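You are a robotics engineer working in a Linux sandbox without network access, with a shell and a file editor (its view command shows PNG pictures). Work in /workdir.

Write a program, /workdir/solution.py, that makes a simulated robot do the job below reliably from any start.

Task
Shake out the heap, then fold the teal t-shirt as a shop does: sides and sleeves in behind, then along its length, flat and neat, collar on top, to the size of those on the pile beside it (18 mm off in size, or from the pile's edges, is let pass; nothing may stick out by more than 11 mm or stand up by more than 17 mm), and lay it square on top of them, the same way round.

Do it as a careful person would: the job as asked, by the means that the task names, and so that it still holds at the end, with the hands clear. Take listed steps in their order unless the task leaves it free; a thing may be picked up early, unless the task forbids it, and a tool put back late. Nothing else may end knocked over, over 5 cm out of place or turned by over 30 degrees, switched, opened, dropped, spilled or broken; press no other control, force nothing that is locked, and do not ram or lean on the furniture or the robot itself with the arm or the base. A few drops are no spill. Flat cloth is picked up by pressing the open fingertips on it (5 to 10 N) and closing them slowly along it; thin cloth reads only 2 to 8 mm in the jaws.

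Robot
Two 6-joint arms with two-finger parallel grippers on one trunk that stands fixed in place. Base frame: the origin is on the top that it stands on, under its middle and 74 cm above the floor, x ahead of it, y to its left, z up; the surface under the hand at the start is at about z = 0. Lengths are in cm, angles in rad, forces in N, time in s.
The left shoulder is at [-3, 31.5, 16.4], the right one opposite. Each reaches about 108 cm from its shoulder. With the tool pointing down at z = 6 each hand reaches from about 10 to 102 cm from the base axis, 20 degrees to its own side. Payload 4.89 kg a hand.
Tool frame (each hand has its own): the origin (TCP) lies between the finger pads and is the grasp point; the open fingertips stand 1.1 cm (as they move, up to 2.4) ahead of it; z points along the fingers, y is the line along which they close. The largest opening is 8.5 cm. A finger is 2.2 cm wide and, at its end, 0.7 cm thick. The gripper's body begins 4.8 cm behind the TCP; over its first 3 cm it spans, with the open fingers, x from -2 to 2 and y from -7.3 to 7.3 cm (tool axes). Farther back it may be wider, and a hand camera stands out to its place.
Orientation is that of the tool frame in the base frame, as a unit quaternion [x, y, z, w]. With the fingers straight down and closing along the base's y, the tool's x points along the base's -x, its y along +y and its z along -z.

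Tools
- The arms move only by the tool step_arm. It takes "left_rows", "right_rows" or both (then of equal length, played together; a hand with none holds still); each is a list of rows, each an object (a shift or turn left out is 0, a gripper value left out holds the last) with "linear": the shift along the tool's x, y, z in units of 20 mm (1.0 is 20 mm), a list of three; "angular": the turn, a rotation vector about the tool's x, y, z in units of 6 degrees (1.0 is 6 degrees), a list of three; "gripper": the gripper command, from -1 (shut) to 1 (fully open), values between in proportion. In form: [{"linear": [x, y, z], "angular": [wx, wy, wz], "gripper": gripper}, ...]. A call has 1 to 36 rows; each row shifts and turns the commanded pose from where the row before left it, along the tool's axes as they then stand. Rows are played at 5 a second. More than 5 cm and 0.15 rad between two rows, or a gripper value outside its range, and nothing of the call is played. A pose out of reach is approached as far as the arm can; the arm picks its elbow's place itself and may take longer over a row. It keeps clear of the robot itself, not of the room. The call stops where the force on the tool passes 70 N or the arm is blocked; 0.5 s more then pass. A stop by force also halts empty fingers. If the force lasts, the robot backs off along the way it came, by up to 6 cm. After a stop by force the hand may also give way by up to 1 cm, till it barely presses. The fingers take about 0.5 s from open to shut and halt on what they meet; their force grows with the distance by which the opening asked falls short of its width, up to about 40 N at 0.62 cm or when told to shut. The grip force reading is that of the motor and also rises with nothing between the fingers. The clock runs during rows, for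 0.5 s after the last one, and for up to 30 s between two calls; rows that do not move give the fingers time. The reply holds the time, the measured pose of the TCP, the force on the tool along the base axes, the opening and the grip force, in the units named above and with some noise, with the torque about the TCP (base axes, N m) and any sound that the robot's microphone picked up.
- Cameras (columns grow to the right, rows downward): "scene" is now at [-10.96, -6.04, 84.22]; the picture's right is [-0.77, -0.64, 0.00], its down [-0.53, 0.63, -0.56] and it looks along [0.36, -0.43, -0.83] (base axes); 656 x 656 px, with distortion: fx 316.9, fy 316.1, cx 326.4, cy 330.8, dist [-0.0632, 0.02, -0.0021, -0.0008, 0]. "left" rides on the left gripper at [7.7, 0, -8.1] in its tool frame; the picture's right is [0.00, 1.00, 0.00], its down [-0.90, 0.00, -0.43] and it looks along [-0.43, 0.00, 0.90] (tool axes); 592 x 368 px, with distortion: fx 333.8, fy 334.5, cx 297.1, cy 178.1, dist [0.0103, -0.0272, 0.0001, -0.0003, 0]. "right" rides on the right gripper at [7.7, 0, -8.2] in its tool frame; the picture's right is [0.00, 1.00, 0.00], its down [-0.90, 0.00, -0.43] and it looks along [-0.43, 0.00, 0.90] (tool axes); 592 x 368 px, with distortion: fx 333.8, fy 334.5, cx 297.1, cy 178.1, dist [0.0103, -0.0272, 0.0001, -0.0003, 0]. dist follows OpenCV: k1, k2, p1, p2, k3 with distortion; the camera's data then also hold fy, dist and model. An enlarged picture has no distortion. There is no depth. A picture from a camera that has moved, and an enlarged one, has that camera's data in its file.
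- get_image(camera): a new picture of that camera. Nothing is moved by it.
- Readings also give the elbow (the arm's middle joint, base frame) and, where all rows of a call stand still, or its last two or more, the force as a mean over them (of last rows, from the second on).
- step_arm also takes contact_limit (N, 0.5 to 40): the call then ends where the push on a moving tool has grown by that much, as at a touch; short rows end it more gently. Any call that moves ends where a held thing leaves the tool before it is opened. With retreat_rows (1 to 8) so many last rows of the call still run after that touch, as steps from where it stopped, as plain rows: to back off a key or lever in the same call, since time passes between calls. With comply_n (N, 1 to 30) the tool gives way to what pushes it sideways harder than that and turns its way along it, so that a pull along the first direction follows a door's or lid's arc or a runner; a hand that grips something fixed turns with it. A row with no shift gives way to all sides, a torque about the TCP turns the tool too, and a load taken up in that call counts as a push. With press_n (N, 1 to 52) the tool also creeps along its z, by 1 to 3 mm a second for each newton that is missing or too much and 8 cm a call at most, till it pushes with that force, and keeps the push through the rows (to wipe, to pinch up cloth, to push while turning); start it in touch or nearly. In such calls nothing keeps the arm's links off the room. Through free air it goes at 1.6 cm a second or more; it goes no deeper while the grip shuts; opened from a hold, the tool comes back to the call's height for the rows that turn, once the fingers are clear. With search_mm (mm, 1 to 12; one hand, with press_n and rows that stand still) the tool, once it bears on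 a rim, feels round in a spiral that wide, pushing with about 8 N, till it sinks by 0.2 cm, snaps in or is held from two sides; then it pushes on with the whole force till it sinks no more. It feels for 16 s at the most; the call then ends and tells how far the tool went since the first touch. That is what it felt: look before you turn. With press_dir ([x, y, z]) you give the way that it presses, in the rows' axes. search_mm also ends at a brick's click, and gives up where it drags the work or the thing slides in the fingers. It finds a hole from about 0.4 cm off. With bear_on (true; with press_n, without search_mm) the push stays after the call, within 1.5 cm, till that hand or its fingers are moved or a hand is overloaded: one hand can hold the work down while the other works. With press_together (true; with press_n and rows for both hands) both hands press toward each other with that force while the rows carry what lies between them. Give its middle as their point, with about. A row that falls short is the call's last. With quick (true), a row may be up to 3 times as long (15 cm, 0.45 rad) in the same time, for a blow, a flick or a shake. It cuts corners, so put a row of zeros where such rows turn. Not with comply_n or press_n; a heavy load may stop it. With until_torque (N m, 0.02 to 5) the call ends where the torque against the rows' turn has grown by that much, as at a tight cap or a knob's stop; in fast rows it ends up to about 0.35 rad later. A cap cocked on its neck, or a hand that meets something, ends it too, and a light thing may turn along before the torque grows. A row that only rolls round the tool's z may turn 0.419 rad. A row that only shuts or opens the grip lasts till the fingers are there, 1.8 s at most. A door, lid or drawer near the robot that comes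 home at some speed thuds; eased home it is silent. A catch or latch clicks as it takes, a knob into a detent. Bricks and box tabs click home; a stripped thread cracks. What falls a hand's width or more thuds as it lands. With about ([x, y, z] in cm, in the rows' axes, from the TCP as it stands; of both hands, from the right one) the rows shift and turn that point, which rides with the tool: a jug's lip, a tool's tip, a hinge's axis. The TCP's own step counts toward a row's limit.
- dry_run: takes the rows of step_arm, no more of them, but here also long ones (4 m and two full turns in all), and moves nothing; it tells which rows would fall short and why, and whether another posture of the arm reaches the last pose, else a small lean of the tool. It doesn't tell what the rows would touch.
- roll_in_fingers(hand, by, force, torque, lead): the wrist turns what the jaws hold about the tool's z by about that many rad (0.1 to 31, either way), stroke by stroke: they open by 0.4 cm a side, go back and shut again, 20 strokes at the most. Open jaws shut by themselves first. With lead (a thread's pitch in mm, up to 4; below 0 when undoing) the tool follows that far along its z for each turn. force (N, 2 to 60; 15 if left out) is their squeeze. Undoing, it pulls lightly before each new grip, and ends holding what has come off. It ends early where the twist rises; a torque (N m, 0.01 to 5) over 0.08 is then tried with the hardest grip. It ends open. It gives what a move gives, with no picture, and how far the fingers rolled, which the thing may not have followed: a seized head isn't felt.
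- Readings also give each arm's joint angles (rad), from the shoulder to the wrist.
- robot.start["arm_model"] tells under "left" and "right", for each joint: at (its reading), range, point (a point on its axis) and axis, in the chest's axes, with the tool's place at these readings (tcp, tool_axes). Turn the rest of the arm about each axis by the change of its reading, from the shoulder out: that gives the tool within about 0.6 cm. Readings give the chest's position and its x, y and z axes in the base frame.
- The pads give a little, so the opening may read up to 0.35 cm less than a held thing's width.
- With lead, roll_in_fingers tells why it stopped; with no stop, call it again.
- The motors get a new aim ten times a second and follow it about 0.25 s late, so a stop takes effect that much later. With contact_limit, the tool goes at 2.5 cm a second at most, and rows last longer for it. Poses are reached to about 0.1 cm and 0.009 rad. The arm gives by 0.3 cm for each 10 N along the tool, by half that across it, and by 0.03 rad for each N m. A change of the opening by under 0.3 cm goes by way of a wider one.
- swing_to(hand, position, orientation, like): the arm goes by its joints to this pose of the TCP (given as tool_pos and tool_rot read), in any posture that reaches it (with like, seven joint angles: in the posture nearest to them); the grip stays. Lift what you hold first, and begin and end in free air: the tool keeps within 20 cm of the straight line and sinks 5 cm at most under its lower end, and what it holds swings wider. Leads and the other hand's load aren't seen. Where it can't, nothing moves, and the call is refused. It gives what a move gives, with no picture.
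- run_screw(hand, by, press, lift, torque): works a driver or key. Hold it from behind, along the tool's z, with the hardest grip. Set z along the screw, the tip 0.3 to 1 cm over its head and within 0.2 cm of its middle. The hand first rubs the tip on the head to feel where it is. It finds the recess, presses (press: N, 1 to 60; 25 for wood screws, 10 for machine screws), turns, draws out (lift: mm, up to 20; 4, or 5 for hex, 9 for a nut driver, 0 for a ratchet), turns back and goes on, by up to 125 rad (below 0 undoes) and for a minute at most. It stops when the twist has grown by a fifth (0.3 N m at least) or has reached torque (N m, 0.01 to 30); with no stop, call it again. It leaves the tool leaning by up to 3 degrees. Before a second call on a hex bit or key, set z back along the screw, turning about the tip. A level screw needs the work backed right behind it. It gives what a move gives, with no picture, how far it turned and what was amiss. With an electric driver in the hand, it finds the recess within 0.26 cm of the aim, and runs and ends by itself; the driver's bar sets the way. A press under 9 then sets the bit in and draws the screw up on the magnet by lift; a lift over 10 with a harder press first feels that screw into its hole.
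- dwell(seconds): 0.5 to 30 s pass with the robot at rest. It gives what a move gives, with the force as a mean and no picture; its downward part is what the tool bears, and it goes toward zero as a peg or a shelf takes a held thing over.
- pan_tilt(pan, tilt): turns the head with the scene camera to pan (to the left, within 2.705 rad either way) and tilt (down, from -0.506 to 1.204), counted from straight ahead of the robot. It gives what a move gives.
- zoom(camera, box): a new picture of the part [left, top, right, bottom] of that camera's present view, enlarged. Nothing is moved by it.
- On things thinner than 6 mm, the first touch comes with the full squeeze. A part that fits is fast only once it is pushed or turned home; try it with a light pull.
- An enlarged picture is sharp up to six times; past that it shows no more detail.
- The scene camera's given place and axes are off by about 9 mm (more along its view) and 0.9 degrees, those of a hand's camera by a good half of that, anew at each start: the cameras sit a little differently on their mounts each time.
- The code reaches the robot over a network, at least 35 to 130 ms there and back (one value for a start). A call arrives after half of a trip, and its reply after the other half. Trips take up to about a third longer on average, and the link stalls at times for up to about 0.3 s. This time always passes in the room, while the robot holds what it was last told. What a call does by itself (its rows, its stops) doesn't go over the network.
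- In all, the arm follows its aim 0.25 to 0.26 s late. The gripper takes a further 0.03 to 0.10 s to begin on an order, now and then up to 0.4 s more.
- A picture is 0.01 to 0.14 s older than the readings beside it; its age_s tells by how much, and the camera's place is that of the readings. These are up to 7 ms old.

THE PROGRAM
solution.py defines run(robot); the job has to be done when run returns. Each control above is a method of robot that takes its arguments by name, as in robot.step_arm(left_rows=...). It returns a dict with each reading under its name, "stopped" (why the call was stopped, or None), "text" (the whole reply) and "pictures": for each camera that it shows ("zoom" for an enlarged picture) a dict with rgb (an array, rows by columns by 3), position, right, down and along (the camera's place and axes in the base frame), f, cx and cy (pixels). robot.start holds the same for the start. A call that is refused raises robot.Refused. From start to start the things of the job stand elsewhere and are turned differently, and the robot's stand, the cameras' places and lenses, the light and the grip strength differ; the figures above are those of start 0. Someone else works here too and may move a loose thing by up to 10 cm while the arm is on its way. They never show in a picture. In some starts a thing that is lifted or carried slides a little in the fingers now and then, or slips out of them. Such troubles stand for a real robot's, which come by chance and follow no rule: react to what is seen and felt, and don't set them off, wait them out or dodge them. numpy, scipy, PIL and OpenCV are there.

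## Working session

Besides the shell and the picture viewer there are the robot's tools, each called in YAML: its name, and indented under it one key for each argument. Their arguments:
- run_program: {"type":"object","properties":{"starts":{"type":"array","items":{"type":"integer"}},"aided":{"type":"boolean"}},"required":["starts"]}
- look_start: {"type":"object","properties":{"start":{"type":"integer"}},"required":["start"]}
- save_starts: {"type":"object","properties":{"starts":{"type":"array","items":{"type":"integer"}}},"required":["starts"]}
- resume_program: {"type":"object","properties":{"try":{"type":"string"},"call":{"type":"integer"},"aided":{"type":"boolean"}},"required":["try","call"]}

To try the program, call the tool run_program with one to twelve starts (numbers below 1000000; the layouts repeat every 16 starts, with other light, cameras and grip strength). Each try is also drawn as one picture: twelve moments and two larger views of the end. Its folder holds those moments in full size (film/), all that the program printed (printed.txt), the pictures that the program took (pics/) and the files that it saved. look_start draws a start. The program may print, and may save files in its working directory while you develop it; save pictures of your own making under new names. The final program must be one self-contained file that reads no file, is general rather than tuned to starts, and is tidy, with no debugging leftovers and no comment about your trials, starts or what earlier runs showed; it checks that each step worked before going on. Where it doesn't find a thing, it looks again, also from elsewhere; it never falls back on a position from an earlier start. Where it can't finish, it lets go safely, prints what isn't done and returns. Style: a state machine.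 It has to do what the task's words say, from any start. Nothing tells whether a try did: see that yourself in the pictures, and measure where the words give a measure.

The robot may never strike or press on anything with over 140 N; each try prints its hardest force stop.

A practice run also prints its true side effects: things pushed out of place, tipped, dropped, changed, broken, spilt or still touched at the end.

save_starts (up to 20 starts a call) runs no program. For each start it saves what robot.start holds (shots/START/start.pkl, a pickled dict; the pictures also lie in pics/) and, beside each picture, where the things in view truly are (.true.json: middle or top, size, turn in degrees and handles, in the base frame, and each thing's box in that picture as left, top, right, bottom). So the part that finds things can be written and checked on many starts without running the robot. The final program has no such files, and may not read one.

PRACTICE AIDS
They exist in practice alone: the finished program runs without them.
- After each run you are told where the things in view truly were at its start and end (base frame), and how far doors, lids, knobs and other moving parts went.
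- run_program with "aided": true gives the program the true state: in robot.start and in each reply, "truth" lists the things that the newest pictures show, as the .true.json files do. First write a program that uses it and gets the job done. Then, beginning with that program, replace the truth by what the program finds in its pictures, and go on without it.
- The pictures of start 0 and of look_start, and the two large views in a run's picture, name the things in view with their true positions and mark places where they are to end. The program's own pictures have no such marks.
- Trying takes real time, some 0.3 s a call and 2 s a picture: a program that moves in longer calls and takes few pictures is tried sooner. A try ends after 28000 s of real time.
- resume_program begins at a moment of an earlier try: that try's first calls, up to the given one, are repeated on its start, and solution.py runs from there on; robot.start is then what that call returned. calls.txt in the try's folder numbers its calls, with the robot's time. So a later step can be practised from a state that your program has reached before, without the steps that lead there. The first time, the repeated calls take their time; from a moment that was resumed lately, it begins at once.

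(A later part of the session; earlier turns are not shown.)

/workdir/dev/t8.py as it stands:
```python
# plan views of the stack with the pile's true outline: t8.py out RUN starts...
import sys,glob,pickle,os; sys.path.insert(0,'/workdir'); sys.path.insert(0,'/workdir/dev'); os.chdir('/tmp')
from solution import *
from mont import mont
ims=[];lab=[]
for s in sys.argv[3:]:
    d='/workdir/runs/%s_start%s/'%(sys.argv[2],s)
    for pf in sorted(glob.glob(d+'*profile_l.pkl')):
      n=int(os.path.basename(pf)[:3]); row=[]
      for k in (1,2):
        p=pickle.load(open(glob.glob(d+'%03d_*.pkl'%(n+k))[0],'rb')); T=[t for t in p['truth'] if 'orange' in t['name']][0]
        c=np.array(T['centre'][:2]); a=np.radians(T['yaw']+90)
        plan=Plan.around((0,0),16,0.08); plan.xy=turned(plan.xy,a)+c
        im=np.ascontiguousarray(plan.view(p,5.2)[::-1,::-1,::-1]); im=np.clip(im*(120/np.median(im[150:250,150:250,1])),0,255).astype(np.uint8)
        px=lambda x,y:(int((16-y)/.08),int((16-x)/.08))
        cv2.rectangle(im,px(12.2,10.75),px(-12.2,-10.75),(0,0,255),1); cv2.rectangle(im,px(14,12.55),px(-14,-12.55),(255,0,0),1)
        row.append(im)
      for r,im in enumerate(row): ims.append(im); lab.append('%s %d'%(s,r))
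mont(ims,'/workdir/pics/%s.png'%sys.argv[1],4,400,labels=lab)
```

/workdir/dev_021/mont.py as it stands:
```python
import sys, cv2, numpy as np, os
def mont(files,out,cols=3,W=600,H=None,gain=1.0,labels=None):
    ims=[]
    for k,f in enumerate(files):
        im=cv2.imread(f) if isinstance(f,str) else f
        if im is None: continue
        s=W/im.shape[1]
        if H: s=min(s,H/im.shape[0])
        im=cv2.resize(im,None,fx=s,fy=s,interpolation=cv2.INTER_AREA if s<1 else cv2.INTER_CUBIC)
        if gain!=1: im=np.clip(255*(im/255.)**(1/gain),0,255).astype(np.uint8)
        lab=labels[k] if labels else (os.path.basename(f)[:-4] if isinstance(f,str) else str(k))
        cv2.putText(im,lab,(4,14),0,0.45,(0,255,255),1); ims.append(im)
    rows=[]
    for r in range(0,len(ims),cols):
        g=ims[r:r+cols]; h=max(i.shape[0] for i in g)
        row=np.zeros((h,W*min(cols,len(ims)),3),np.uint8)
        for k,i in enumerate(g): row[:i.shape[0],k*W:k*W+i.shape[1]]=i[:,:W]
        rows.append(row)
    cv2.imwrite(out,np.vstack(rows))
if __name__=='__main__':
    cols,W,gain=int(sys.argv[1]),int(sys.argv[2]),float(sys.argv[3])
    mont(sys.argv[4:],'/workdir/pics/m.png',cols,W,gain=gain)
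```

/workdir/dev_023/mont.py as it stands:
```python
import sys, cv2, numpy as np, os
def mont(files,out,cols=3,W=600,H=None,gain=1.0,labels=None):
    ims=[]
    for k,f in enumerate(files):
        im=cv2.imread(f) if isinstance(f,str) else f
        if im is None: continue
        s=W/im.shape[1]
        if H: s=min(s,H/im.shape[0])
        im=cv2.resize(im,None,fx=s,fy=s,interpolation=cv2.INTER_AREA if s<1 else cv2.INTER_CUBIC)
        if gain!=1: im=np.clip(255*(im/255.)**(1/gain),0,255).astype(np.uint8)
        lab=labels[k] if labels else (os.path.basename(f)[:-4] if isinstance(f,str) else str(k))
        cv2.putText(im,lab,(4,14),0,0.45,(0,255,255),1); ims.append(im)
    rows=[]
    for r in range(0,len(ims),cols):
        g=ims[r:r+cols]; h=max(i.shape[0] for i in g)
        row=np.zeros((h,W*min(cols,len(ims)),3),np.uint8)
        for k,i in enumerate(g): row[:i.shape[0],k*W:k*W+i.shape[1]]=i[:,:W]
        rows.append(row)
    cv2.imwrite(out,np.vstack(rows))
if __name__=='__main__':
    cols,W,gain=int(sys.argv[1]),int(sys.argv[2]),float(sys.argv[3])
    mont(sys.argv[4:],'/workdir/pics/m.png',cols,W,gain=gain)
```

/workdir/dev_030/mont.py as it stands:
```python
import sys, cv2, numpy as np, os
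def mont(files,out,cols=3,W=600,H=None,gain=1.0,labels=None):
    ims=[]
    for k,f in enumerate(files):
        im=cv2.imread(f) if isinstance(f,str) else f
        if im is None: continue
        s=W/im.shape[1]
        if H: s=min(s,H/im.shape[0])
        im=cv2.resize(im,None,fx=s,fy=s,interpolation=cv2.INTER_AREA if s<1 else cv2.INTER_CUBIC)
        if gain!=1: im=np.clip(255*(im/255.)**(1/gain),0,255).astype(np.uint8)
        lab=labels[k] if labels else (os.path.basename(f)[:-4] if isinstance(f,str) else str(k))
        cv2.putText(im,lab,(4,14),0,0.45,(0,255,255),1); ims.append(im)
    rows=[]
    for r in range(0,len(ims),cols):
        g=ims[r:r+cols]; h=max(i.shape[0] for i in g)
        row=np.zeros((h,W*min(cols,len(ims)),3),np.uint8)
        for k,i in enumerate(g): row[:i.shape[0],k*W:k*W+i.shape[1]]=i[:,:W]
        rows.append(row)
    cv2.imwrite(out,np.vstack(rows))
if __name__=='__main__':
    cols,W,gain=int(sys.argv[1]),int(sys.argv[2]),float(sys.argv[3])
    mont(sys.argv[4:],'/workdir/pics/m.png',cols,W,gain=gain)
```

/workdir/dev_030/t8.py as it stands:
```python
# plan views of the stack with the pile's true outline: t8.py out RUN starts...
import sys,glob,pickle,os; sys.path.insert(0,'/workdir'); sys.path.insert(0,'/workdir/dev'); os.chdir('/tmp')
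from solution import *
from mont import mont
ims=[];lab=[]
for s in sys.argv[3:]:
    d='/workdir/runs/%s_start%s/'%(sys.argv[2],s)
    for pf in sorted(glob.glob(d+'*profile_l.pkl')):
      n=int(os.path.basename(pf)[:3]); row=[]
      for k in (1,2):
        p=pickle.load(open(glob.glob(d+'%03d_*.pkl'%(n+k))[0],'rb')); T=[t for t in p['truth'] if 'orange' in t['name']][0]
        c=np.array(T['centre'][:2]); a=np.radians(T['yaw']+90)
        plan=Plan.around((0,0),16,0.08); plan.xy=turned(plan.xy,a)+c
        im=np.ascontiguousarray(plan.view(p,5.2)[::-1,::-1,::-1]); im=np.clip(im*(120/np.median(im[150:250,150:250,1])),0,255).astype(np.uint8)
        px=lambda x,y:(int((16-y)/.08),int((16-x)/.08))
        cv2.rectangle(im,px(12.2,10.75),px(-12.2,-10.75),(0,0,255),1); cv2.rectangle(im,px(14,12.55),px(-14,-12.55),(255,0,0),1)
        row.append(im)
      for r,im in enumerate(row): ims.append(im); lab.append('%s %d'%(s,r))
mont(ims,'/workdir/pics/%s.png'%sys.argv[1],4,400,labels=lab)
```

run_program:
  starts: [76,77,78,79,80,81,82,83,84,170,171,107]
  aided: true

```text
start 76: the program ran to its end; ended at 398 s after 244 calls; force stops 0; side effects: none; picture: runs/031_start76/film.png
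truly, at the start (base frame, cm): teal t-shirt middle [37.2, -46.7, 3.5]
truly, at the end (base frame, cm): teal t-shirt middle [36.9, 24.7, 2.5]
0 s: survey
  table ends at x 72.6 and y -99.8
  pile: 22.3 x 25.3 at (11.1, -76.5) heading -4, bulge 0.3
9 s: pick_up
21 s: shake_out
29 s: take_far_corner
37 s: shake_out
44 s: take_far_corner
50 s: spread
66 s: inspect
  misfit flat 3.08, folded once 0.29
75 s: spread
93 s: inspect
  misfit flat 1.67, folded once 0.75
101 s: shake_out
110 s: take_far_corner
115 s: spread
132 s: inspect
  misfit flat 2.65, folded once 0.05
140 s: spread
156 s: inspect
  misfit flat 1.87, folded once 0.06
164 s: spread
183 s: inspect
  misfit flat 0.14, folded once 0.03
183 s: fold_first_side
200 s: check_first_side
  first fold 0.4 from its line, slope -0.021, bulge 0.2
200 s: fold_second_side
216 s: check_strip
  strip: 21.4 x 50.4 at (41.0, -0.0) heading -180, bulge 0.1
216 s: fold_length
232 s: check_piece
  folded shirt: 23.0 x 25.8 at (54.0, 0.7) heading -2, bulge 0.5
238 s: fetch_pile
  pile: 22.3 x 25.2 at (11.2, -76.4) heading -4, bulge 0.3
  setback: stopped in row 14 (right hand): the held thing left the tool; the commanded pose is now the measured one
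258 s: recover
264 s: check_piece
  folded shirt: 23.0 x 25.9 at (54.0, 0.6) heading -2, bulge 0.5
270 s: fetch_pile
  pile: 22.1 x 25.3 at (25.1, -18.4) heading -5, bulge 0.4
  pile: 22.0 x 25.2 at (25.2, 0.9) heading -2, bulge 0.4
296 s: stack
314 s: check_stack
  on the pile: 24.0 x 25.5 at (24.3, 1.2) heading -2, bulge 0.6; 1.9 from the edges
  setback: the shirt is not of the pile's size
324 s: recover
331 s: inspect
331 s: pick_up
342 s: shake_out
354 s: clear_table
  pile: 22.1 x 25.2 at (24.8, 0.7) heading -1, bulge 0.3
  pile: 22.2 x 25.2 at (42.8, -75.6) heading -0, bulge 0.3
375 s: inspect
375 s: give_up
  pile: 22.2 x 25.2 at (42.8, -75.8) heading 0, bulge 0.3
Not done: the shirt is not folded and on the pile.

start 77: the program ran to its end; ended at 336 s after 223 calls; force stops 0; side effects: tee pile is still touched; planet tee is still touched; picture: runs/031_start77/film.png
truly, at the start (base frame, cm): teal t-shirt middle [37.4, -28.4, 3.5]
truly, at the end (base frame, cm): teal t-shirt middle [19.8, -62.3, 5.3]; folded orange t-shirt middle [21.2, -60.6, 2.9], turned -96.0 degrees; folded grey t-shirt middle [20.5, -58.1, 1.0], turned -94.0 degrees
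0 s: survey
  table ends at x 72.8 and y -81.5
  pile: 21.3 x 23.9 at (17.7, -61.1) heading 7, bulge 0.2
8 s: pick_up
22 s: shake_out
30 s: take_far_corner
37 s: shake_out
45 s: take_far_corner
50 s: spread
66 s: inspect
  misfit flat 2.71, folded once 0.44
73 s: shake_out
80 s: take_far_corner
85 s: spread
102 s: inspect
  misfit flat 2.74, folded once 0.05
109 s: spread
126 s: inspect
  misfit flat 2.16, folded once 0.10
132 s: spread
148 s: inspect
  misfit flat 0.42, folded once 0.29
148 s: smooth_shoulders
161 s: inspect
  misfit flat 0.33, folded once 0.23
161 s: smooth_shoulders
174 s: inspect
  misfit flat 0.28, folded once 0.18
184 s: spread
202 s: inspect
  misfit flat 0.38, folded once 0.19
202 s: fold_first_side
219 s: check_first_side
  first fold -0.1 from its line, slope -0.045, bulge 0.3
219 s: fold_second_side
235 s: check_strip
  strip: 20.0 x 48.8 at (39.5, 3.9) heading 177, bulge 0.2
235 s: fold_length
251 s: check_piece
  folded shirt: 20.7 x 23.6 at (51.9, 0.4) heading -3, bulge 0.5
256 s: fetch_pile
  pile: 21.3 x 23.9 at (17.8, -61.0) heading 7, bulge 0.3
  pile: 21.1 x 24.1 at (24.9, 2.0) heading -6, bulge 0.3
285 s: stack
300 s: check_stack
  on the pile: 21.2 x 24.2 at (24.6, 2.0) heading -6, bulge 0.2; 0.7 from the edges
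  pile: 21.0 x 24.0 at (33.1, -63.9) heading -20, bulge 0.2
  pile: 20.9 x 23.9 at (20.9, -62.5) heading -6, bulge 0.4
334 s: finish
Done: the folded shirt lies square on the pile.

start 78: the program ran to its end; ended at 306 s after 208 calls; force stops 1, the hardest at 70 N; side effects: none; picture: runs/031_start78/film.png
truly, at the start (base frame, cm): teal t-shirt middle [28.1, -35.8, 3.5]; folded orange t-shirt middle [16.3, -71.4, 3.1], turned -78.0 degrees
truly, at the end (base frame, cm): teal t-shirt middle [17.4, -72.2, 5.2]; folded orange t-shirt middle [18.1, -70.7, 3.1], turned -87.0 degrees; folded grey t-shirt middle [19.5, -70.9, 1.0], turned -87.0 degrees
0 s: survey
  table ends at x 73.1 and y -90.5
  pile: 21.6 x 24.1 at (16.5, -71.8) heading 13, bulge 0.3
9 s: pick_up
20 s: shake_out
28 s: take_far_corner
35 s: shake_out
42 s: take_far_corner
47 s: spread
62 s: inspect
  misfit flat 2.91, folded once 0.31
68 s: spread
84 s: inspect
  misfit flat 2.35, folded once 0.09
90 s: spread
109 s: change_hands
114 s: spread
132 s: inspect
  misfit flat 0.39, folded once 0.21
132 s: fold_first_side
149 s: check_first_side
  first fold 0.3 from its line, slope -0.006, bulge 0.3
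149 s: fold_second_side
164 s: check_strip
  strip: 20.5 x 48.7 at (38.8, -0.7) heading -178, bulge 0.6
164 s: fold_length
  setback: the left hand holds nothing
173 s: recover
180 s: check_strip
  strip: 20.8 x 47.5 at (38.6, -0.9) heading -178, bulge 0.4
180 s: fold_length
195 s: check_piece
  folded shirt: 21.9 x 23.8 at (51.2, 1.5) heading 1, bulge 0.2
200 s: fetch_pile
  pile: 21.6 x 24.2 at (16.5, -71.7) heading 13, bulge 0.3
  setback: stopped in row 19 (right hand): the held thing left the tool; the commanded pose is now the measured one
221 s: recover
225 s: check_piece
  folded shirt: 21.9 x 23.7 at (51.3, 1.5) heading 1, bulge 0.2
230 s: fetch_pile
  pile: 21.2 x 24.6 at (24.1, -0.5) heading -3, bulge 0.3
  pile: 21.2 x 24.4 at (23.6, 0.3) heading -1, bulge 0.3
252 s: stack
268 s: check_stack
  on the pile: 22.1 x 24.5 at (23.3, -0.0) heading -3, bulge 0.2; 1.1 from the edges
  pile: 21.6 x 24.4 at (34.7, -71.9) heading -4, bulge 0.2
  pile: 21.5 x 24.5 at (18.8, -71.9) heading 4, bulge 0.3
304 s: finish
Done: the folded shirt lies square on the pile.

start 79: the program ran to its end; ended at 361 s after 241 calls; force stops 0; side effects: none; picture: runs/031_start79/film.png
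truly, at the start (base frame, cm): teal t-shirt middle [27.3, -37.7, 3.5]
truly, at the end (base frame, cm): teal t-shirt middle [42.9, 4.8, 0.7]
0 s: survey
  table ends at x 73.1 and y -92.0
  pile: 21.1 x 23.8 at (18.9, -72.4) heading 1, bulge 0.3
9 s: pick_up
18 s: shake_out
26 s: take_far_corner
33 s: shake_out
41 s: take_far_corner
46 s: spread
61 s: inspect
  misfit flat 3.27, folded once 0.21
68 s: spread
84 s: inspect
  misfit flat 1.02, folded once 0.59
91 s: spread
110 s: inspect
  misfit flat 0.71, folded once 0.30
110 s: fold_first_side
127 s: check_first_side
  first fold 0.7 from its line, slope 0.020, bulge 0.5
127 s: fold_second_side
142 s: check_strip
  strip: 20.0 x 48.5 at (38.1, 2.3) heading -177, bulge 0.5
142 s: fold_length
159 s: check_piece
  folded shirt: 21.2 x 23.7 at (51.5, 2.1) heading 5, bulge 0.2
164 s: fetch_pile
  pile: 21.1 x 23.9 at (18.8, -72.4) heading 1, bulge 0.2
  pile: 20.9 x 24.1 at (24.1, -0.8) heading 4, bulge 0.4
193 s: stack
208 s: check_stack
  on the pile: 21.4 x 25.3 at (25.6, -0.5) heading 5, bulge 0.5; 2.3 from the edges
  setback: the shirt does not lie square on the pile
216 s: recover
222 s: inspect
222 s: pick_up
233 s: shake_out
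245 s: clear_table
  pile: 20.9 x 23.9 at (24.2, -0.5) heading 4, bulge 0.3
  pile: 20.9 x 23.8 at (42.6, -71.9) heading -0, bulge 0.3
264 s: inspect
264 s: pick_up
275 s: shake_out
282 s: take_far_corner
289 s: shake_out
297 s: take_far_corner
301 s: spread
317 s: inspect
  misfit flat 2.71, folded once 0.16
324 s: spread
342 s: inspect
342 s: give_up
  pile: 21.0 x 23.9 at (42.6, -72.0) heading -0, bulge 0.2
Not done: the shirt is not folded and on the pile.

start 80: the program ran to its end; ended at 402 s after 262 calls; force stops 0; side effects: none; picture: runs/031_start80/film.png
truly, at the start (base frame, cm): teal t-shirt middle [39.0, -39.5, 3.5]; folded orange t-shirt middle [20.7, -65.1, 3.1], turned -93.0 degrees; folded grey t-shirt middle [21.6, -66.2, 1.0], turned -95.0 degrees
truly, at the end (base frame, cm): teal t-shirt middle [45.8, 2.9, 0.6]
0 s: survey
  table ends at x 72.6 and y -90.0
  pile: 21.4 x 24.2 at (20.0, -65.5) heading -2, bulge 0.3
9 s: pick_up
20 s: shake_out
28 s: take_far_corner
38 s: shake_out
46 s: take_far_corner
51 s: spread
67 s: inspect
  misfit flat 2.66, folded once 0.09
74 s: spread
90 s: inspect
  misfit flat 2.10, folded once 0.07
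97 s: spread
116 s: inspect
  misfit flat 0.11, folded once 0.10
116 s: fold_first_side
133 s: check_first_side
  first fold 0.3 from its line, slope -0.011, bulge 0.2
133 s: fold_second_side
150 s: check_strip
  strip: 20.5 x 49.0 at (39.4, -1.8) heading 179, bulge 0.4
150 s: fold_length
167 s: check_piece
  folded shirt: 22.4 x 24.4 at (52.5, -1.1) heading -1, bulge 0.5
172 s: fetch_pile
  pile: 21.4 x 24.2 at (20.1, -65.5) heading -2, bulge 0.3
  setback: stopped in row 13 (right hand): the held thing left the tool; the commanded pose is now the measured one
194 s: recover
200 s: check_piece
  folded shirt: 22.4 x 24.4 at (52.5, -1.1) heading -1, bulge 0.4
205 s: fetch_pile
  pile: 21.1 x 26.5 at (26.2, -1.2) heading 0, bulge 0.2
  pile: 21.1 x 24.4 at (24.5, -1.1) heading -1, bulge 0.3
228 s: stack
245 s: check_stack
  on the pile: 23.2 x 24.4 at (24.9, -0.9) heading 2, bulge 0.3; 1.7 from the edges
  setback: the shirt is not of the pile's size
253 s: recover
259 s: inspect
259 s: pick_up
271 s: shake_out
  setback: a hand did not get where it was sent
275 s: recover
  setback: a hand did not get where it was sent
276 s: recover
282 s: inspect
282 s: pick_up
291 s: shake_out
302 s: clear_table
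  pile: 21.2 x 24.4 at (23.5, -1.1) heading -1, bulge 0.3
  pile: 21.4 x 24.2 at (42.9, -64.6) heading -0, bulge 0.3
322 s: inspect
322 s: pick_up
334 s: shake_out
342 s: take_far_corner
349 s: shake_out
357 s: take_far_corner
364 s: spread
381 s: inspect
381 s: give_up
  pile: 21.3 x 24.2 at (42.9, -64.6) heading 0, bulge 0.3
Not done: the shirt is not folded and on the pile.

start 81: the program ran to its end; ended at 406 s after 259 calls; force stops 0; side effects: none; picture: runs/031_start81/film.png
truly, at the start (base frame, cm): teal t-shirt middle [31.0, -33.6, 3.5]; folded orange t-shirt middle [19.2, -62.9, 3.1], turned -81.0 degrees; folded grey t-shirt middle [20.6, -62.9, 1.0], turned -84.0 degrees
truly, at the end (base frame, cm): teal t-shirt middle [51.1, -4.9, 1.2]
0 s: survey
  table ends at x 67.2 and y -85.2
  pile: 21.9 x 24.5 at (18.5, -63.1) heading 9, bulge 0.2
8 s: pick_up
19 s: shake_out
27 s: take_far_corner
35 s: shake_out
43 s: take_far_corner
48 s: spread
66 s: inspect
  misfit flat 2.74, folded once 0.03
73 s: spread
91 s: inspect
  misfit flat 2.13, folded once 0.08
99 s: spread
116 s: inspect
  misfit flat 0.14, folded once 0.10
116 s: fold_first_side
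134 s: check_first_side
  first fold 0.2 from its line, slope 0.005, bulge 0.1
134 s: fold_second_side
151 s: check_strip
  strip: 21.8 x 49.7 at (39.9, 2.1) heading -177, bulge 0.3
151 s: fold_length
168 s: check_piece
  folded shirt: 23.4 x 25.0 at (53.3, 2.1) heading 3, bulge 0.3
173 s: fetch_pile
  pile: 21.9 x 24.5 at (18.5, -63.2) heading 9, bulge 0.3
  setback: stopped in row 10 (right hand): the held thing left the tool; the commanded pose is now the measured one
192 s: recover
198 s: check_piece
  folded shirt: 23.4 x 25.0 at (53.2, 2.1) heading 3, bulge 0.3
204 s: fetch_pile
  pile: 21.6 x 24.8 at (26.0, -9.2) heading -1, bulge 0.3
  pile: 21.5 x 24.7 at (25.6, -0.2) heading 3, bulge 0.3
227 s: stack
244 s: check_stack
  on the pile: 23.5 x 24.7 at (25.3, -0.9) heading 1, bulge 0.3; 2.1 from the edges
  setback: the shirt is not of the pile's size
252 s: recover
260 s: inspect
260 s: pick_up
270 s: shake_out
  setback: a hand did not get where it was sent
273 s: recover
  setback: a hand did not get where it was sent
274 s: recover
282 s: inspect
282 s: pick_up
292 s: shake_out
304 s: clear_table
  pile: 21.6 x 24.7 at (24.9, -0.0) heading 2, bulge 0.3
  pile: 21.8 x 24.5 at (43.1, -62.4) heading -1, bulge 0.3
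325 s: inspect
325 s: pick_up
337 s: shake_out
345 s: take_far_corner
353 s: shake_out
360 s: take_far_corner
366 s: spread
383 s: inspect
383 s: give_up
  pile: 21.7 x 24.6 at (43.2, -62.6) heading -0, bulge 0.3
Not done: the shirt is not folded and on the pile.

start 82: the program ran to its end; ended at 231 s after 159 calls; force stops 0; side effects: none; picture: runs/031_start82/film.png
truly, at the start (base frame, cm): teal t-shirt middle [36.0, -33.5, 3.5]; folded orange t-shirt middle [17.8, -66.0, 3.1], turned -76.0 degrees; folded grey t-shirt middle [19.2, -65.8, 1.0], turned -79.0 degrees
truly, at the end (base frame, cm): teal t-shirt middle [19.1, -66.2, 5.4]; folded orange t-shirt middle [19.9, -65.4, 3.1], turned -86.0 degrees; folded grey t-shirt middle [21.1, -65.5, 1.0], turned -87.0 degrees
0 s: survey
  table ends at x 73.2 and y -86.2
  pile: 21.1 x 23.7 at (18.1, -66.0) heading 14, bulge 0.2
8 s: pick_up
20 s: shake_out
28 s: take_far_corner
35 s: shake_out
  setback: stopped in row 6 (left hand): the held thing left the tool; the commanded pose is now the measured one
36 s: recover
42 s: inspect
  misfit flat 4.47, folded once 1.56
48 s: shake_out
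56 s: take_far_corner
60 s: spread
76 s: inspect
  misfit flat 2.67, folded once 0.22
82 s: spread
101 s: inspect
  misfit flat 0.68, folded once 0.26
101 s: fold_first_side
118 s: check_first_side
  first fold -0.5 from its line, slope 0.009, bulge 0.5
118 s: fold_second_side
132 s: check_strip
  strip: 20.3 x 48.5 at (41.9, 2.9) heading 179, bulge 0.3
132 s: fold_length
147 s: check_piece
  folded shirt: 19.8 x 23.6 at (54.2, 1.6) heading 5, bulge 0.8
152 s: fetch_pile
  pile: 21.1 x 23.7 at (18.2, -66.0) heading 14, bulge 0.3
  pile: 20.8 x 23.9 at (26.8, -1.0) heading 5, bulge 0.3
181 s: stack
197 s: check_stack
  on the pile: 20.6 x 24.3 at (26.9, -1.0) heading 5, bulge 0.3; 0.7 from the edges
  pile: 20.5 x 24.0 at (35.3, -65.8) heading -4, bulge 0.4
  pile: 20.5 x 24.0 at (20.2, -65.7) heading 4, bulge 0.5
229 s: finish
Done: the folded shirt lies square on the pile.

start 83: the program ran to its end; ended at 394 s after 253 calls; force stops 0; side effects: none; picture: runs/031_start83/film.png
truly, at the start (base frame, cm): teal t-shirt middle [33.9, -27.8, 3.5]; folded orange t-shirt middle [23.4, -63.7, 3.1], turned -96.0 degrees; folded grey t-shirt middle [24.3, -65.1, 1.0], turned -98.0 degrees
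truly, at the end (base frame, cm): teal t-shirt middle [35.4, 24.1, 2.8]
0 s: survey
  table ends at x 72.9 and y -99.8
  pile: 20.9 x 23.7 at (23.6, -64.0) heading -6, bulge 0.3
9 s: pick_up
20 s: shake_out
29 s: take_far_corner
36 s: shake_out
44 s: take_far_corner
49 s: spread
64 s: inspect
  misfit flat 2.49, folded once 0.06
70 s: spread
89 s: inspect
  misfit flat 2.82, folded once 0.80
96 s: shake_out
104 s: take_far_corner
110 s: spread
125 s: inspect
  misfit flat 2.28, folded once 0.14
132 s: spread
148 s: inspect
  misfit flat 2.03, folded once 0.05
155 s: spread
173 s: change_hands
179 s: spread
198 s: inspect
  misfit flat 0.41, folded once 0.18
198 s: fold_first_side
217 s: check_first_side
  first fold 0.7 from its line, slope -0.004, bulge 0.3
217 s: fold_second_side
232 s: check_strip
  strip: 20.0 x 49.5 at (41.0, 2.4) heading 180, bulge 0.4
232 s: fold_length
  setback: the left hand holds nothing
242 s: recover
249 s: check_strip
  strip: 20.1 x 48.3 at (40.4, 2.5) heading 180, bulge 0.2
249 s: fold_length
265 s: check_piece
  folded shirt: 20.5 x 23.4 at (51.5, 1.7) heading 1, bulge 0.2
272 s: fetch_pile
  pile: 20.8 x 23.7 at (23.6, -64.0) heading -6, bulge 0.3
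  pile: 20.8 x 23.7 at (24.6, 0.4) heading 2, bulge 0.3
302 s: stack
318 s: check_stack
  on the pile: 20.6 x 24.8 at (25.4, -0.0) heading -2, bulge 0.1; 2.0 from the edges
  setback: the shirt does not lie square on the pile
326 s: recover
332 s: inspect
332 s: pick_up
342 s: shake_out
353 s: clear_table
  pile: 20.7 x 23.8 at (24.8, 0.4) heading 2, bulge 0.3
  pile: 20.8 x 23.7 at (42.6, -63.9) heading -1, bulge 0.2
372 s: inspect
372 s: give_up
  pile: 20.8 x 23.7 at (42.7, -63.8) heading -1, bulge 0.3
Not done: the shirt is not folded and on the pile.

start 84: the program ran to its end; ended at 309 s after 206 calls; force stops 0; side effects: none; picture: runs/031_start84/film.png
truly, at the start (base frame, cm): teal t-shirt middle [32.7, -47.1, 3.5]
truly, at the end (base frame, cm): teal t-shirt middle [7.3, -75.2, 5.3]; folded orange t-shirt middle [8.4, -73.4, 3.1], turned -92.0 degrees; folded grey t-shirt middle [9.1, -74.2, 1.0], turned -93.0 degrees
0 s: survey
  table ends at x 67.4 and y -95.2
  pile: 21.2 x 24.0 at (6.6, -75.7) heading -10, bulge 0.4
10 s: pick_up
21 s: shake_out
29 s: take_far_corner
36 s: shake_out
44 s: take_far_corner
49 s: spread
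65 s: inspect
  misfit flat 3.44, folded once 0.18
72 s: spread
90 s: inspect
  misfit flat 0.18, folded once 0.09
97 s: spread
116 s: inspect
  misfit flat 0.35, folded once 0.16
116 s: fold_first_side
132 s: check_first_side
  first fold 0.2 from its line, slope 0.006, bulge 0.2
132 s: fold_second_side
147 s: check_strip
  strip: 19.8 x 49.4 at (38.1, 1.3) heading -179, bulge 0.2
147 s: fold_length
  setback: the left hand holds nothing
155 s: recover
163 s: check_strip
  strip: 20.0 x 48.2 at (37.7, 1.3) heading -179, bulge 0.2
163 s: fold_length
180 s: check_piece
  folded shirt: 20.5 x 23.5 at (52.0, 1.0) heading 5, bulge 0.2
185 s: fetch_pile
  pile: 21.2 x 24.0 at (6.6, -75.7) heading -10, bulge 0.4
  setback: stopped in row 16 (right hand): the held thing left the tool; the commanded pose is now the measured one
205 s: recover
212 s: check_piece
  folded shirt: 20.5 x 23.6 at (52.0, 0.9) heading 5, bulge 0.2
216 s: fetch_pile
  pile: 21.0 x 23.9 at (27.2, -19.5) heading 1, bulge 0.3
  pile: 21.0 x 24.4 at (25.9, -1.8) heading 5, bulge 0.3
  pile: 21.1 x 24.3 at (24.9, -1.6) heading 5, bulge 0.3
256 s: stack
272 s: check_stack
  on the pile: 21.3 x 24.2 at (24.6, -2.3) heading 4, bulge 0.2; 1.1 from the edges
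  pile: 21.0 x 24.0 at (34.3, -76.5) heading -5, bulge 0.2
  pile: 21.0 x 24.0 at (7.9, -75.2) heading -3, bulge 0.2
307 s: finish
Done: the folded shirt lies square on the pile.

start 170: the program ran to its end; ended at 296 s after 221 calls; force stops 0; side effects: none; picture: runs/031_start170/film.png
truly, at the start (base frame, cm): teal t-shirt middle [26.3, 2.7, 3.5]
truly, at the end (base frame, cm): teal t-shirt middle [32.0, 2.3, 0.8]
0 s: survey
  table ends at x 62.9 and y -52.0
  pile: 20.9 x 23.9 at (-1.7, -21.3) heading 4, bulge 0.3
7 s: clear_table
  pile: 20.8 x 23.8 at (40.9, -38.8) heading 1, bulge 0.3
23 s: pick_up
35 s: shake_out
42 s: take_far_corner
52 s: shake_out
59 s: take_far_corner
64 s: spread
80 s: inspect
  misfit flat 3.56, folded once 0.28
87 s: spread
106 s: change_hands
111 s: spread
129 s: inspect
  misfit flat 0.50, folded once 0.23
129 s: fold_first_side
147 s: check_first_side
  first fold -0.5 from its line, slope -0.018, bulge 0.3
147 s: fold_second_side
162 s: check_strip
  strip: 19.4 x 48.3 at (34.2, 1.2) heading 178, bulge 0.3
162 s: fold_length
  setback: a hand did not get where it was sent
169 s: recover
175 s: check_strip
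  strip: 19.4 x 48.5 at (34.3, 1.2) heading 178, bulge 0.3
175 s: fold_length
  setback: a hand did not get where it was sent
181 s: recover
187 s: check_strip
  strip: 19.4 x 48.3 at (34.2, 1.2) heading 178, bulge 0.3
187 s: fold_length
  setback: a hand did not get where it was sent
192 s: recover
199 s: check_strip
  strip: 19.4 x 48.3 at (34.2, 1.2) heading 178, bulge 0.3
199 s: fold_length
  setback: a hand did not get where it was sent
206 s: recover
212 s: check_strip
  strip: 19.4 x 48.3 at (34.2, 1.2) heading 178, bulge 0.3
212 s: fold_length
  setback: a hand did not get where it was sent
219 s: recover
225 s: check_strip
  strip: 19.4 x 48.3 at (34.2, 1.2) heading 178, bulge 0.3
225 s: fold_length
  setback: a hand did not get where it was sent
232 s: recover
238 s: check_strip
  strip: 19.4 x 48.3 at (34.2, 1.2) heading 178, bulge 0.3
238 s: fold_length
  setback: a hand did not get where it was sent
245 s: recover
251 s: check_strip
  strip: 19.4 x 48.3 at (34.2, 1.2) heading 178, bulge 0.3
251 s: fold_length
  setback: a hand did not get where it was sent
258 s: recover
266 s: check_strip
  strip: 19.4 x 48.3 at (34.2, 1.2) heading 178, bulge 0.3
266 s: fold_length
  setback: a hand did not get where it was sent
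272 s: give_up
  pile: 20.8 x 23.7 at (40.9, -38.8) heading 1, bulge 0.3
Not done: the shirt is not folded and on the pile.

start 171: the program ran to its end; ended at 410 s after 277 calls; force stops 0; side effects: none; picture: runs/031_start171/film.png
truly, at the start (base frame, cm): teal t-shirt middle [26.0, -0.3, 3.5]
truly, at the end (base frame, cm): teal t-shirt middle [45.3, 5.3, 0.6]
0 s: survey
  table ends at x 63.2 and y -52.2
  pile: 21.3 x 24.3 at (1.5, -20.5) heading 13, bulge 0.3
7 s: clear_table
  pile: 21.2 x 24.1 at (41.4, -39.1) heading 1, bulge 0.3
22 s: pick_up
32 s: shake_out
40 s: take_far_corner
48 s: shake_out
56 s: take_far_corner
60 s: spread
76 s: inspect
  misfit flat 2.21, folded once 0.06
84 s: spread
103 s: inspect
  misfit flat 2.84, folded once 0.55
111 s: spread
128 s: inspect
  misfit flat 2.07, folded once 0.08
135 s: spread
  setback: stopped in row 6 (right hand): the arm was blocked; the commanded pose is now the measured one
136 s: recover
143 s: inspect
  misfit flat 2.92, folded once 1.25
151 s: spread
168 s: inspect
  misfit flat 0.40, folded once 0.08
168 s: fold_first_side
185 s: check_first_side
  first fold -0.0 from its line, slope 0.002, bulge 0.5
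185 s: fold_second_side
201 s: check_strip
  strip: 19.7 x 48.9 at (35.3, -1.3) heading -174, bulge 0.4
201 s: fold_length
218 s: check_piece
  folded shirt: 20.6 x 24.0 at (47.5, 0.5) heading 7, bulge 0.5
224 s: fetch_pile
  pile: 21.2 x 24.2 at (41.5, -39.1) heading 1, bulge 0.3
  pile: 21.2 x 24.4 at (20.3, -3.6) heading 7, bulge 0.3
246 s: stack
263 s: check_stack
  on the pile: 21.2 x 25.2 at (20.8, -4.3) heading 1, bulge 0.3; 2.0 from the edges
  setback: the shirt does not lie square on the pile
271 s: recover
277 s: inspect
277 s: pick_up
288 s: shake_out
  setback: a hand did not get where it was sent
292 s: recover
  setback: a hand did not get where it was sent
293 s: recover
300 s: inspect
300 s: pick_up
308 s: shake_out
318 s: clear_table
  pile: 21.2 x 24.3 at (20.4, -3.1) heading 6, bulge 0.3
  pile: 21.3 x 24.2 at (40.6, -38.5) heading -0, bulge 0.3
334 s: inspect
334 s: pick_up
343 s: shake_out
350 s: take_far_corner
357 s: shake_out
364 s: take_far_corner
371 s: spread
387 s: inspect
387 s: give_up
  pile: 21.3 x 24.1 at (40.6, -38.5) heading -0, bulge 0.4
Not done: the shirt is not folded and on the pile.

start 107: the program ran to its end; ended at 364 s after 217 calls; force stops 0; side effects: none; picture: runs/031_start107/film.png
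truly, at the start (base frame, cm): teal t-shirt middle [26.0, -0.3, 3.5]
truly, at the end (base frame, cm): teal t-shirt middle [29.1, 3.9, 0.8]
0 s: survey
  table ends at x 62.6 and y -50.8
  pile: 21.5 x 24.6 at (1.7, -22.1) heading 14, bulge 0.3
10 s: clear_table
  pile: 21.2 x 24.1 at (39.9, -36.5) heading -1, bulge 0.3
25 s: pick_up
36 s: shake_out
44 s: take_far_corner
52 s: shake_out
  setback: a hand did not get where it was sent
57 s: recover
64 s: inspect
64 s: pick_up
74 s: shake_out
82 s: take_far_corner
90 s: shake_out
98 s: take_far_corner
103 s: spread
120 s: inspect
  misfit flat 2.42, folded once 0.38
128 s: spread
147 s: inspect
  misfit flat 1.85, folded once 0.53
155 s: spread
176 s: inspect
  misfit flat 1.44, folded once 0.62
185 s: spread
203 s: inspect
  misfit flat 1.49, folded once 0.76
209 s: shake_out
217 s: take_far_corner
222 s: spread
240 s: inspect
  misfit flat 3.35, folded once 0.22
247 s: shake_out
255 s: take_far_corner
261 s: spread
278 s: inspect
  misfit flat 2.86, folded once 0.22
285 s: spread
304 s: inspect
  misfit flat 1.29, folded once 0.24
304 s: smooth_shoulders
323 s: inspect
  misfit flat 0.76, folded once 0.37
323 s: smooth_shoulders
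  setback: the right hand holds nothing
334 s: recover
341 s: inspect
341 s: give_up
  pile: 21.2 x 24.1 at (39.4, -37.3) heading -3, bulge 0.3
Not done: the shirt is not folded and on the pile.
```

```bash
cd /workdir; python3 dev/t8.py m 031 76 77 78 79 80 81
```

```text
(no output)
```

View /workdir/pics/m.png

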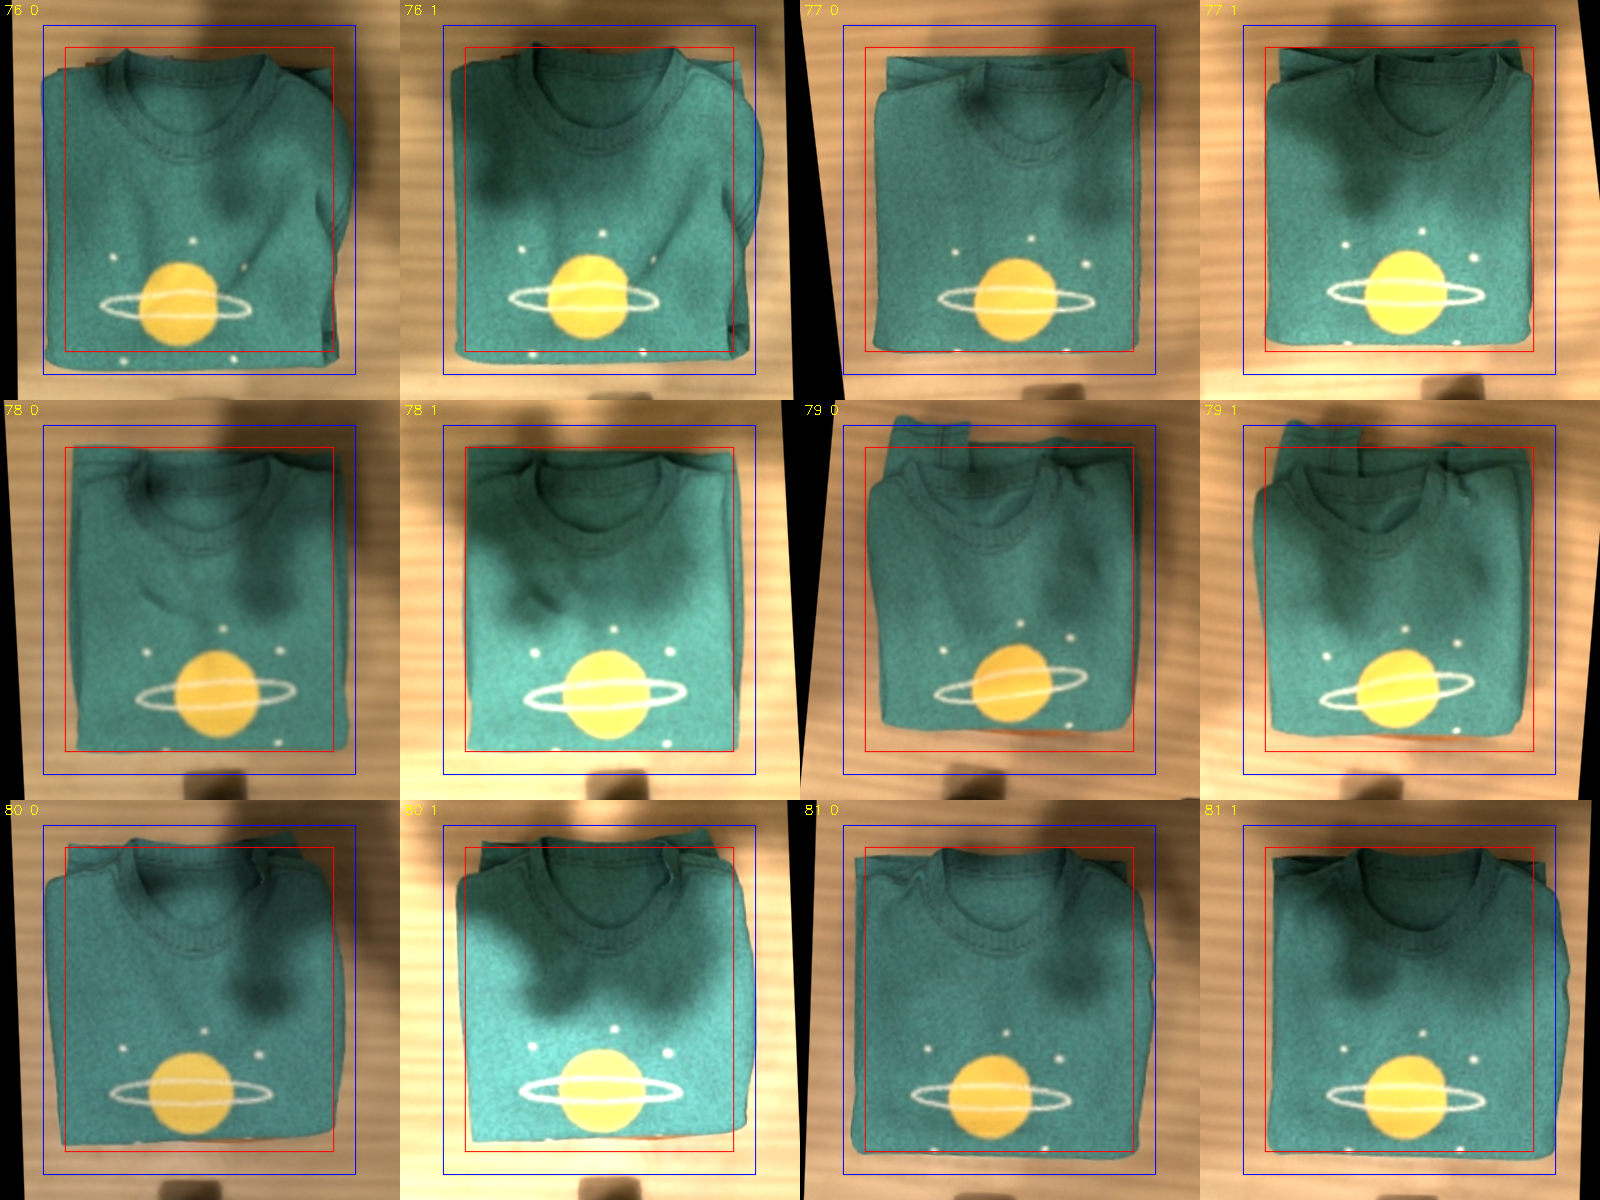

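```bash
cd /workdir; python3 dev/t8.py m 031 82 83 84 171; for s in 76 77 78 79 80 81 82 83 84 171; do echo == $s; grep -B4 'on the pile:' runs/031_start$s/log.txt | grep '  T' | cut -c12-330; done
```

```text
== 76
 teal t-shirt [23.2,1.5,5.3] [[12.7,12.4,4.3],[13.2,-9.5,5.8],[35.1,-9.0,5.8],[35.6,11.8,4.8]] 8.8
 folded orang [25.1,1.2,3.1] [21.5,24.4,2.1] -91.0 0 [2.1,4.1]
 folded grey  [26.2,0.6,1.0] [21.5,24.4,2.1] -92.0 0 [-0.2,2.2]
== 77
 teal t-shirt [23.6,2.0,5.3] [[14.5,13.9,5.5],[12.7,-7.3,4.4],[36.2,-8.5,4.9],[37.2,10.6,5.3]] 7.4
 folded orang [24.5,2.3,3.1] [21.5,24.4,2.1] -96.0 0 [2.1,4.1]
 folded grey  [25.3,1.2,1.0] [21.5,24.4,2.1] -98.0 0 [-0.2,2.2]
== 78
 teal t-shirt [22.3,-0.1,5.3] [[12.4,11.1,6.3],[11.1,-10.0,5.4],[34.4,-11.2,4.3],[36.1,10.1,5.2]] 7.0
 folded orang [23.2,0.5,3.1] [21.5,24.4,2.1] -93.0 0 [2.1,4.1]
 folded grey  [24.5,-0.4,1.0] [21.5,24.4,2.1] -94.0 0 [-0.2,2.2]
== 79
 teal t-shirt [24.0,-0.3,5.3] [[37.6,10.0,3.8],[12.4,8.2,5.2],[14.1,-11.2,5.1],[37.5,-10.0,3.5]] 8.0
 folded orang [23.7,-0.6,3.1] [21.5,24.4,2.1] -85.0 0 [2.1,4.1]
 folded grey  [25.2,-1.0,1.0] [21.5,24.4,2.1] -88.0 0 [-0.2,2.2]
== 80
 teal t-shirt [24.1,-0.7,5.3] [[37.2,8.8,4.4],[13.3,10.0,6.2],[13.8,-11.3,5.0],[37.7,-9.4,3.3]] 7.5
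 folded orang [24.0,-0.8,3.1] [21.5,24.4,2.1] -92.0 0 [2.1,4.1]
 folded grey  [25.5,-1.8,1.0] [21.5,24.4,2.1] -94.0 0 [-0.2,2.2]
== 81
 teal t-shirt [24.3,-0.8,5.2] [[36.5,11.0,4.8],[13.3,9.9,5.7],[13.8,-11.9,4.4],[37.0,-10.6,4.0]] 7.6
 folded orang [25.5,0.0,3.1] [21.5,24.4,2.1] -88.0 0 [2.1,4.1]
 folded grey  [26.6,0.1,1.0] [21.5,24.4,2.1] -89.0 0 [-0.2,2.2]
== 82
 teal t-shirt [25.9,-1.2,5.4] [[38.7,8.0,5.1],[14.6,8.4,6.1],[16.2,-12.4,4.9],[39.1,-8.4,5.5]] 8.1
 folded orang [26.8,-1.0,3.1] [21.5,24.4,2.1] -86.0 0 [2.1,4.1]
 folded grey  [28.1,-1.5,1.0] [21.5,24.4,2.1] -88.0 0 [-0.2,2.2]
== 83
 teal t-shirt [23.7,0.1,5.3] [[13.3,9.8,4.9],[12.8,-9.4,5.3],[36.9,-10.3,3.0],[38.4,9.3,3.4]] 7.7
 folded orang [24.4,0.6,3.1] [21.5,24.4,2.1] -88.0 0 [2.1,4.1]
 folded grey  [25.4,0.0,1.0] [21.5,24.4,2.1] -91.0 0 [-0.2,2.2]
== 84
 teal t-shirt [23.5,-2.5,5.3] [[35.4,9.5,4.3],[11.9,6.9,5.3],[13.6,-13.1,4.4],[37.2,-10.2,4.6]] 7.3
 folded orang [24.5,-1.4,3.1] [21.5,24.4,2.1] -85.0 0 [2.1,4.1]
 folded grey  [26.1,-1.5,1.0] [21.5,24.4,2.1] -87.0 0 [-0.2,2.2]
== 171
 teal t-shirt [19.4,-4.0,5.4] [[33.3,5.9,4.9],[9.5,5.9,5.2],[9.4,-14.8,6.1],[33.1,-12.7,3.7]] 7.8
 folded orang [20.2,-3.1,3.1] [21.5,24.4,2.1] -84.0 0 [2.1,4.1]
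 folded grey  [21.7,-3.4,1.0] [21.5,24.4,2.1] -87.0 0 [-0.2,2.2]
```

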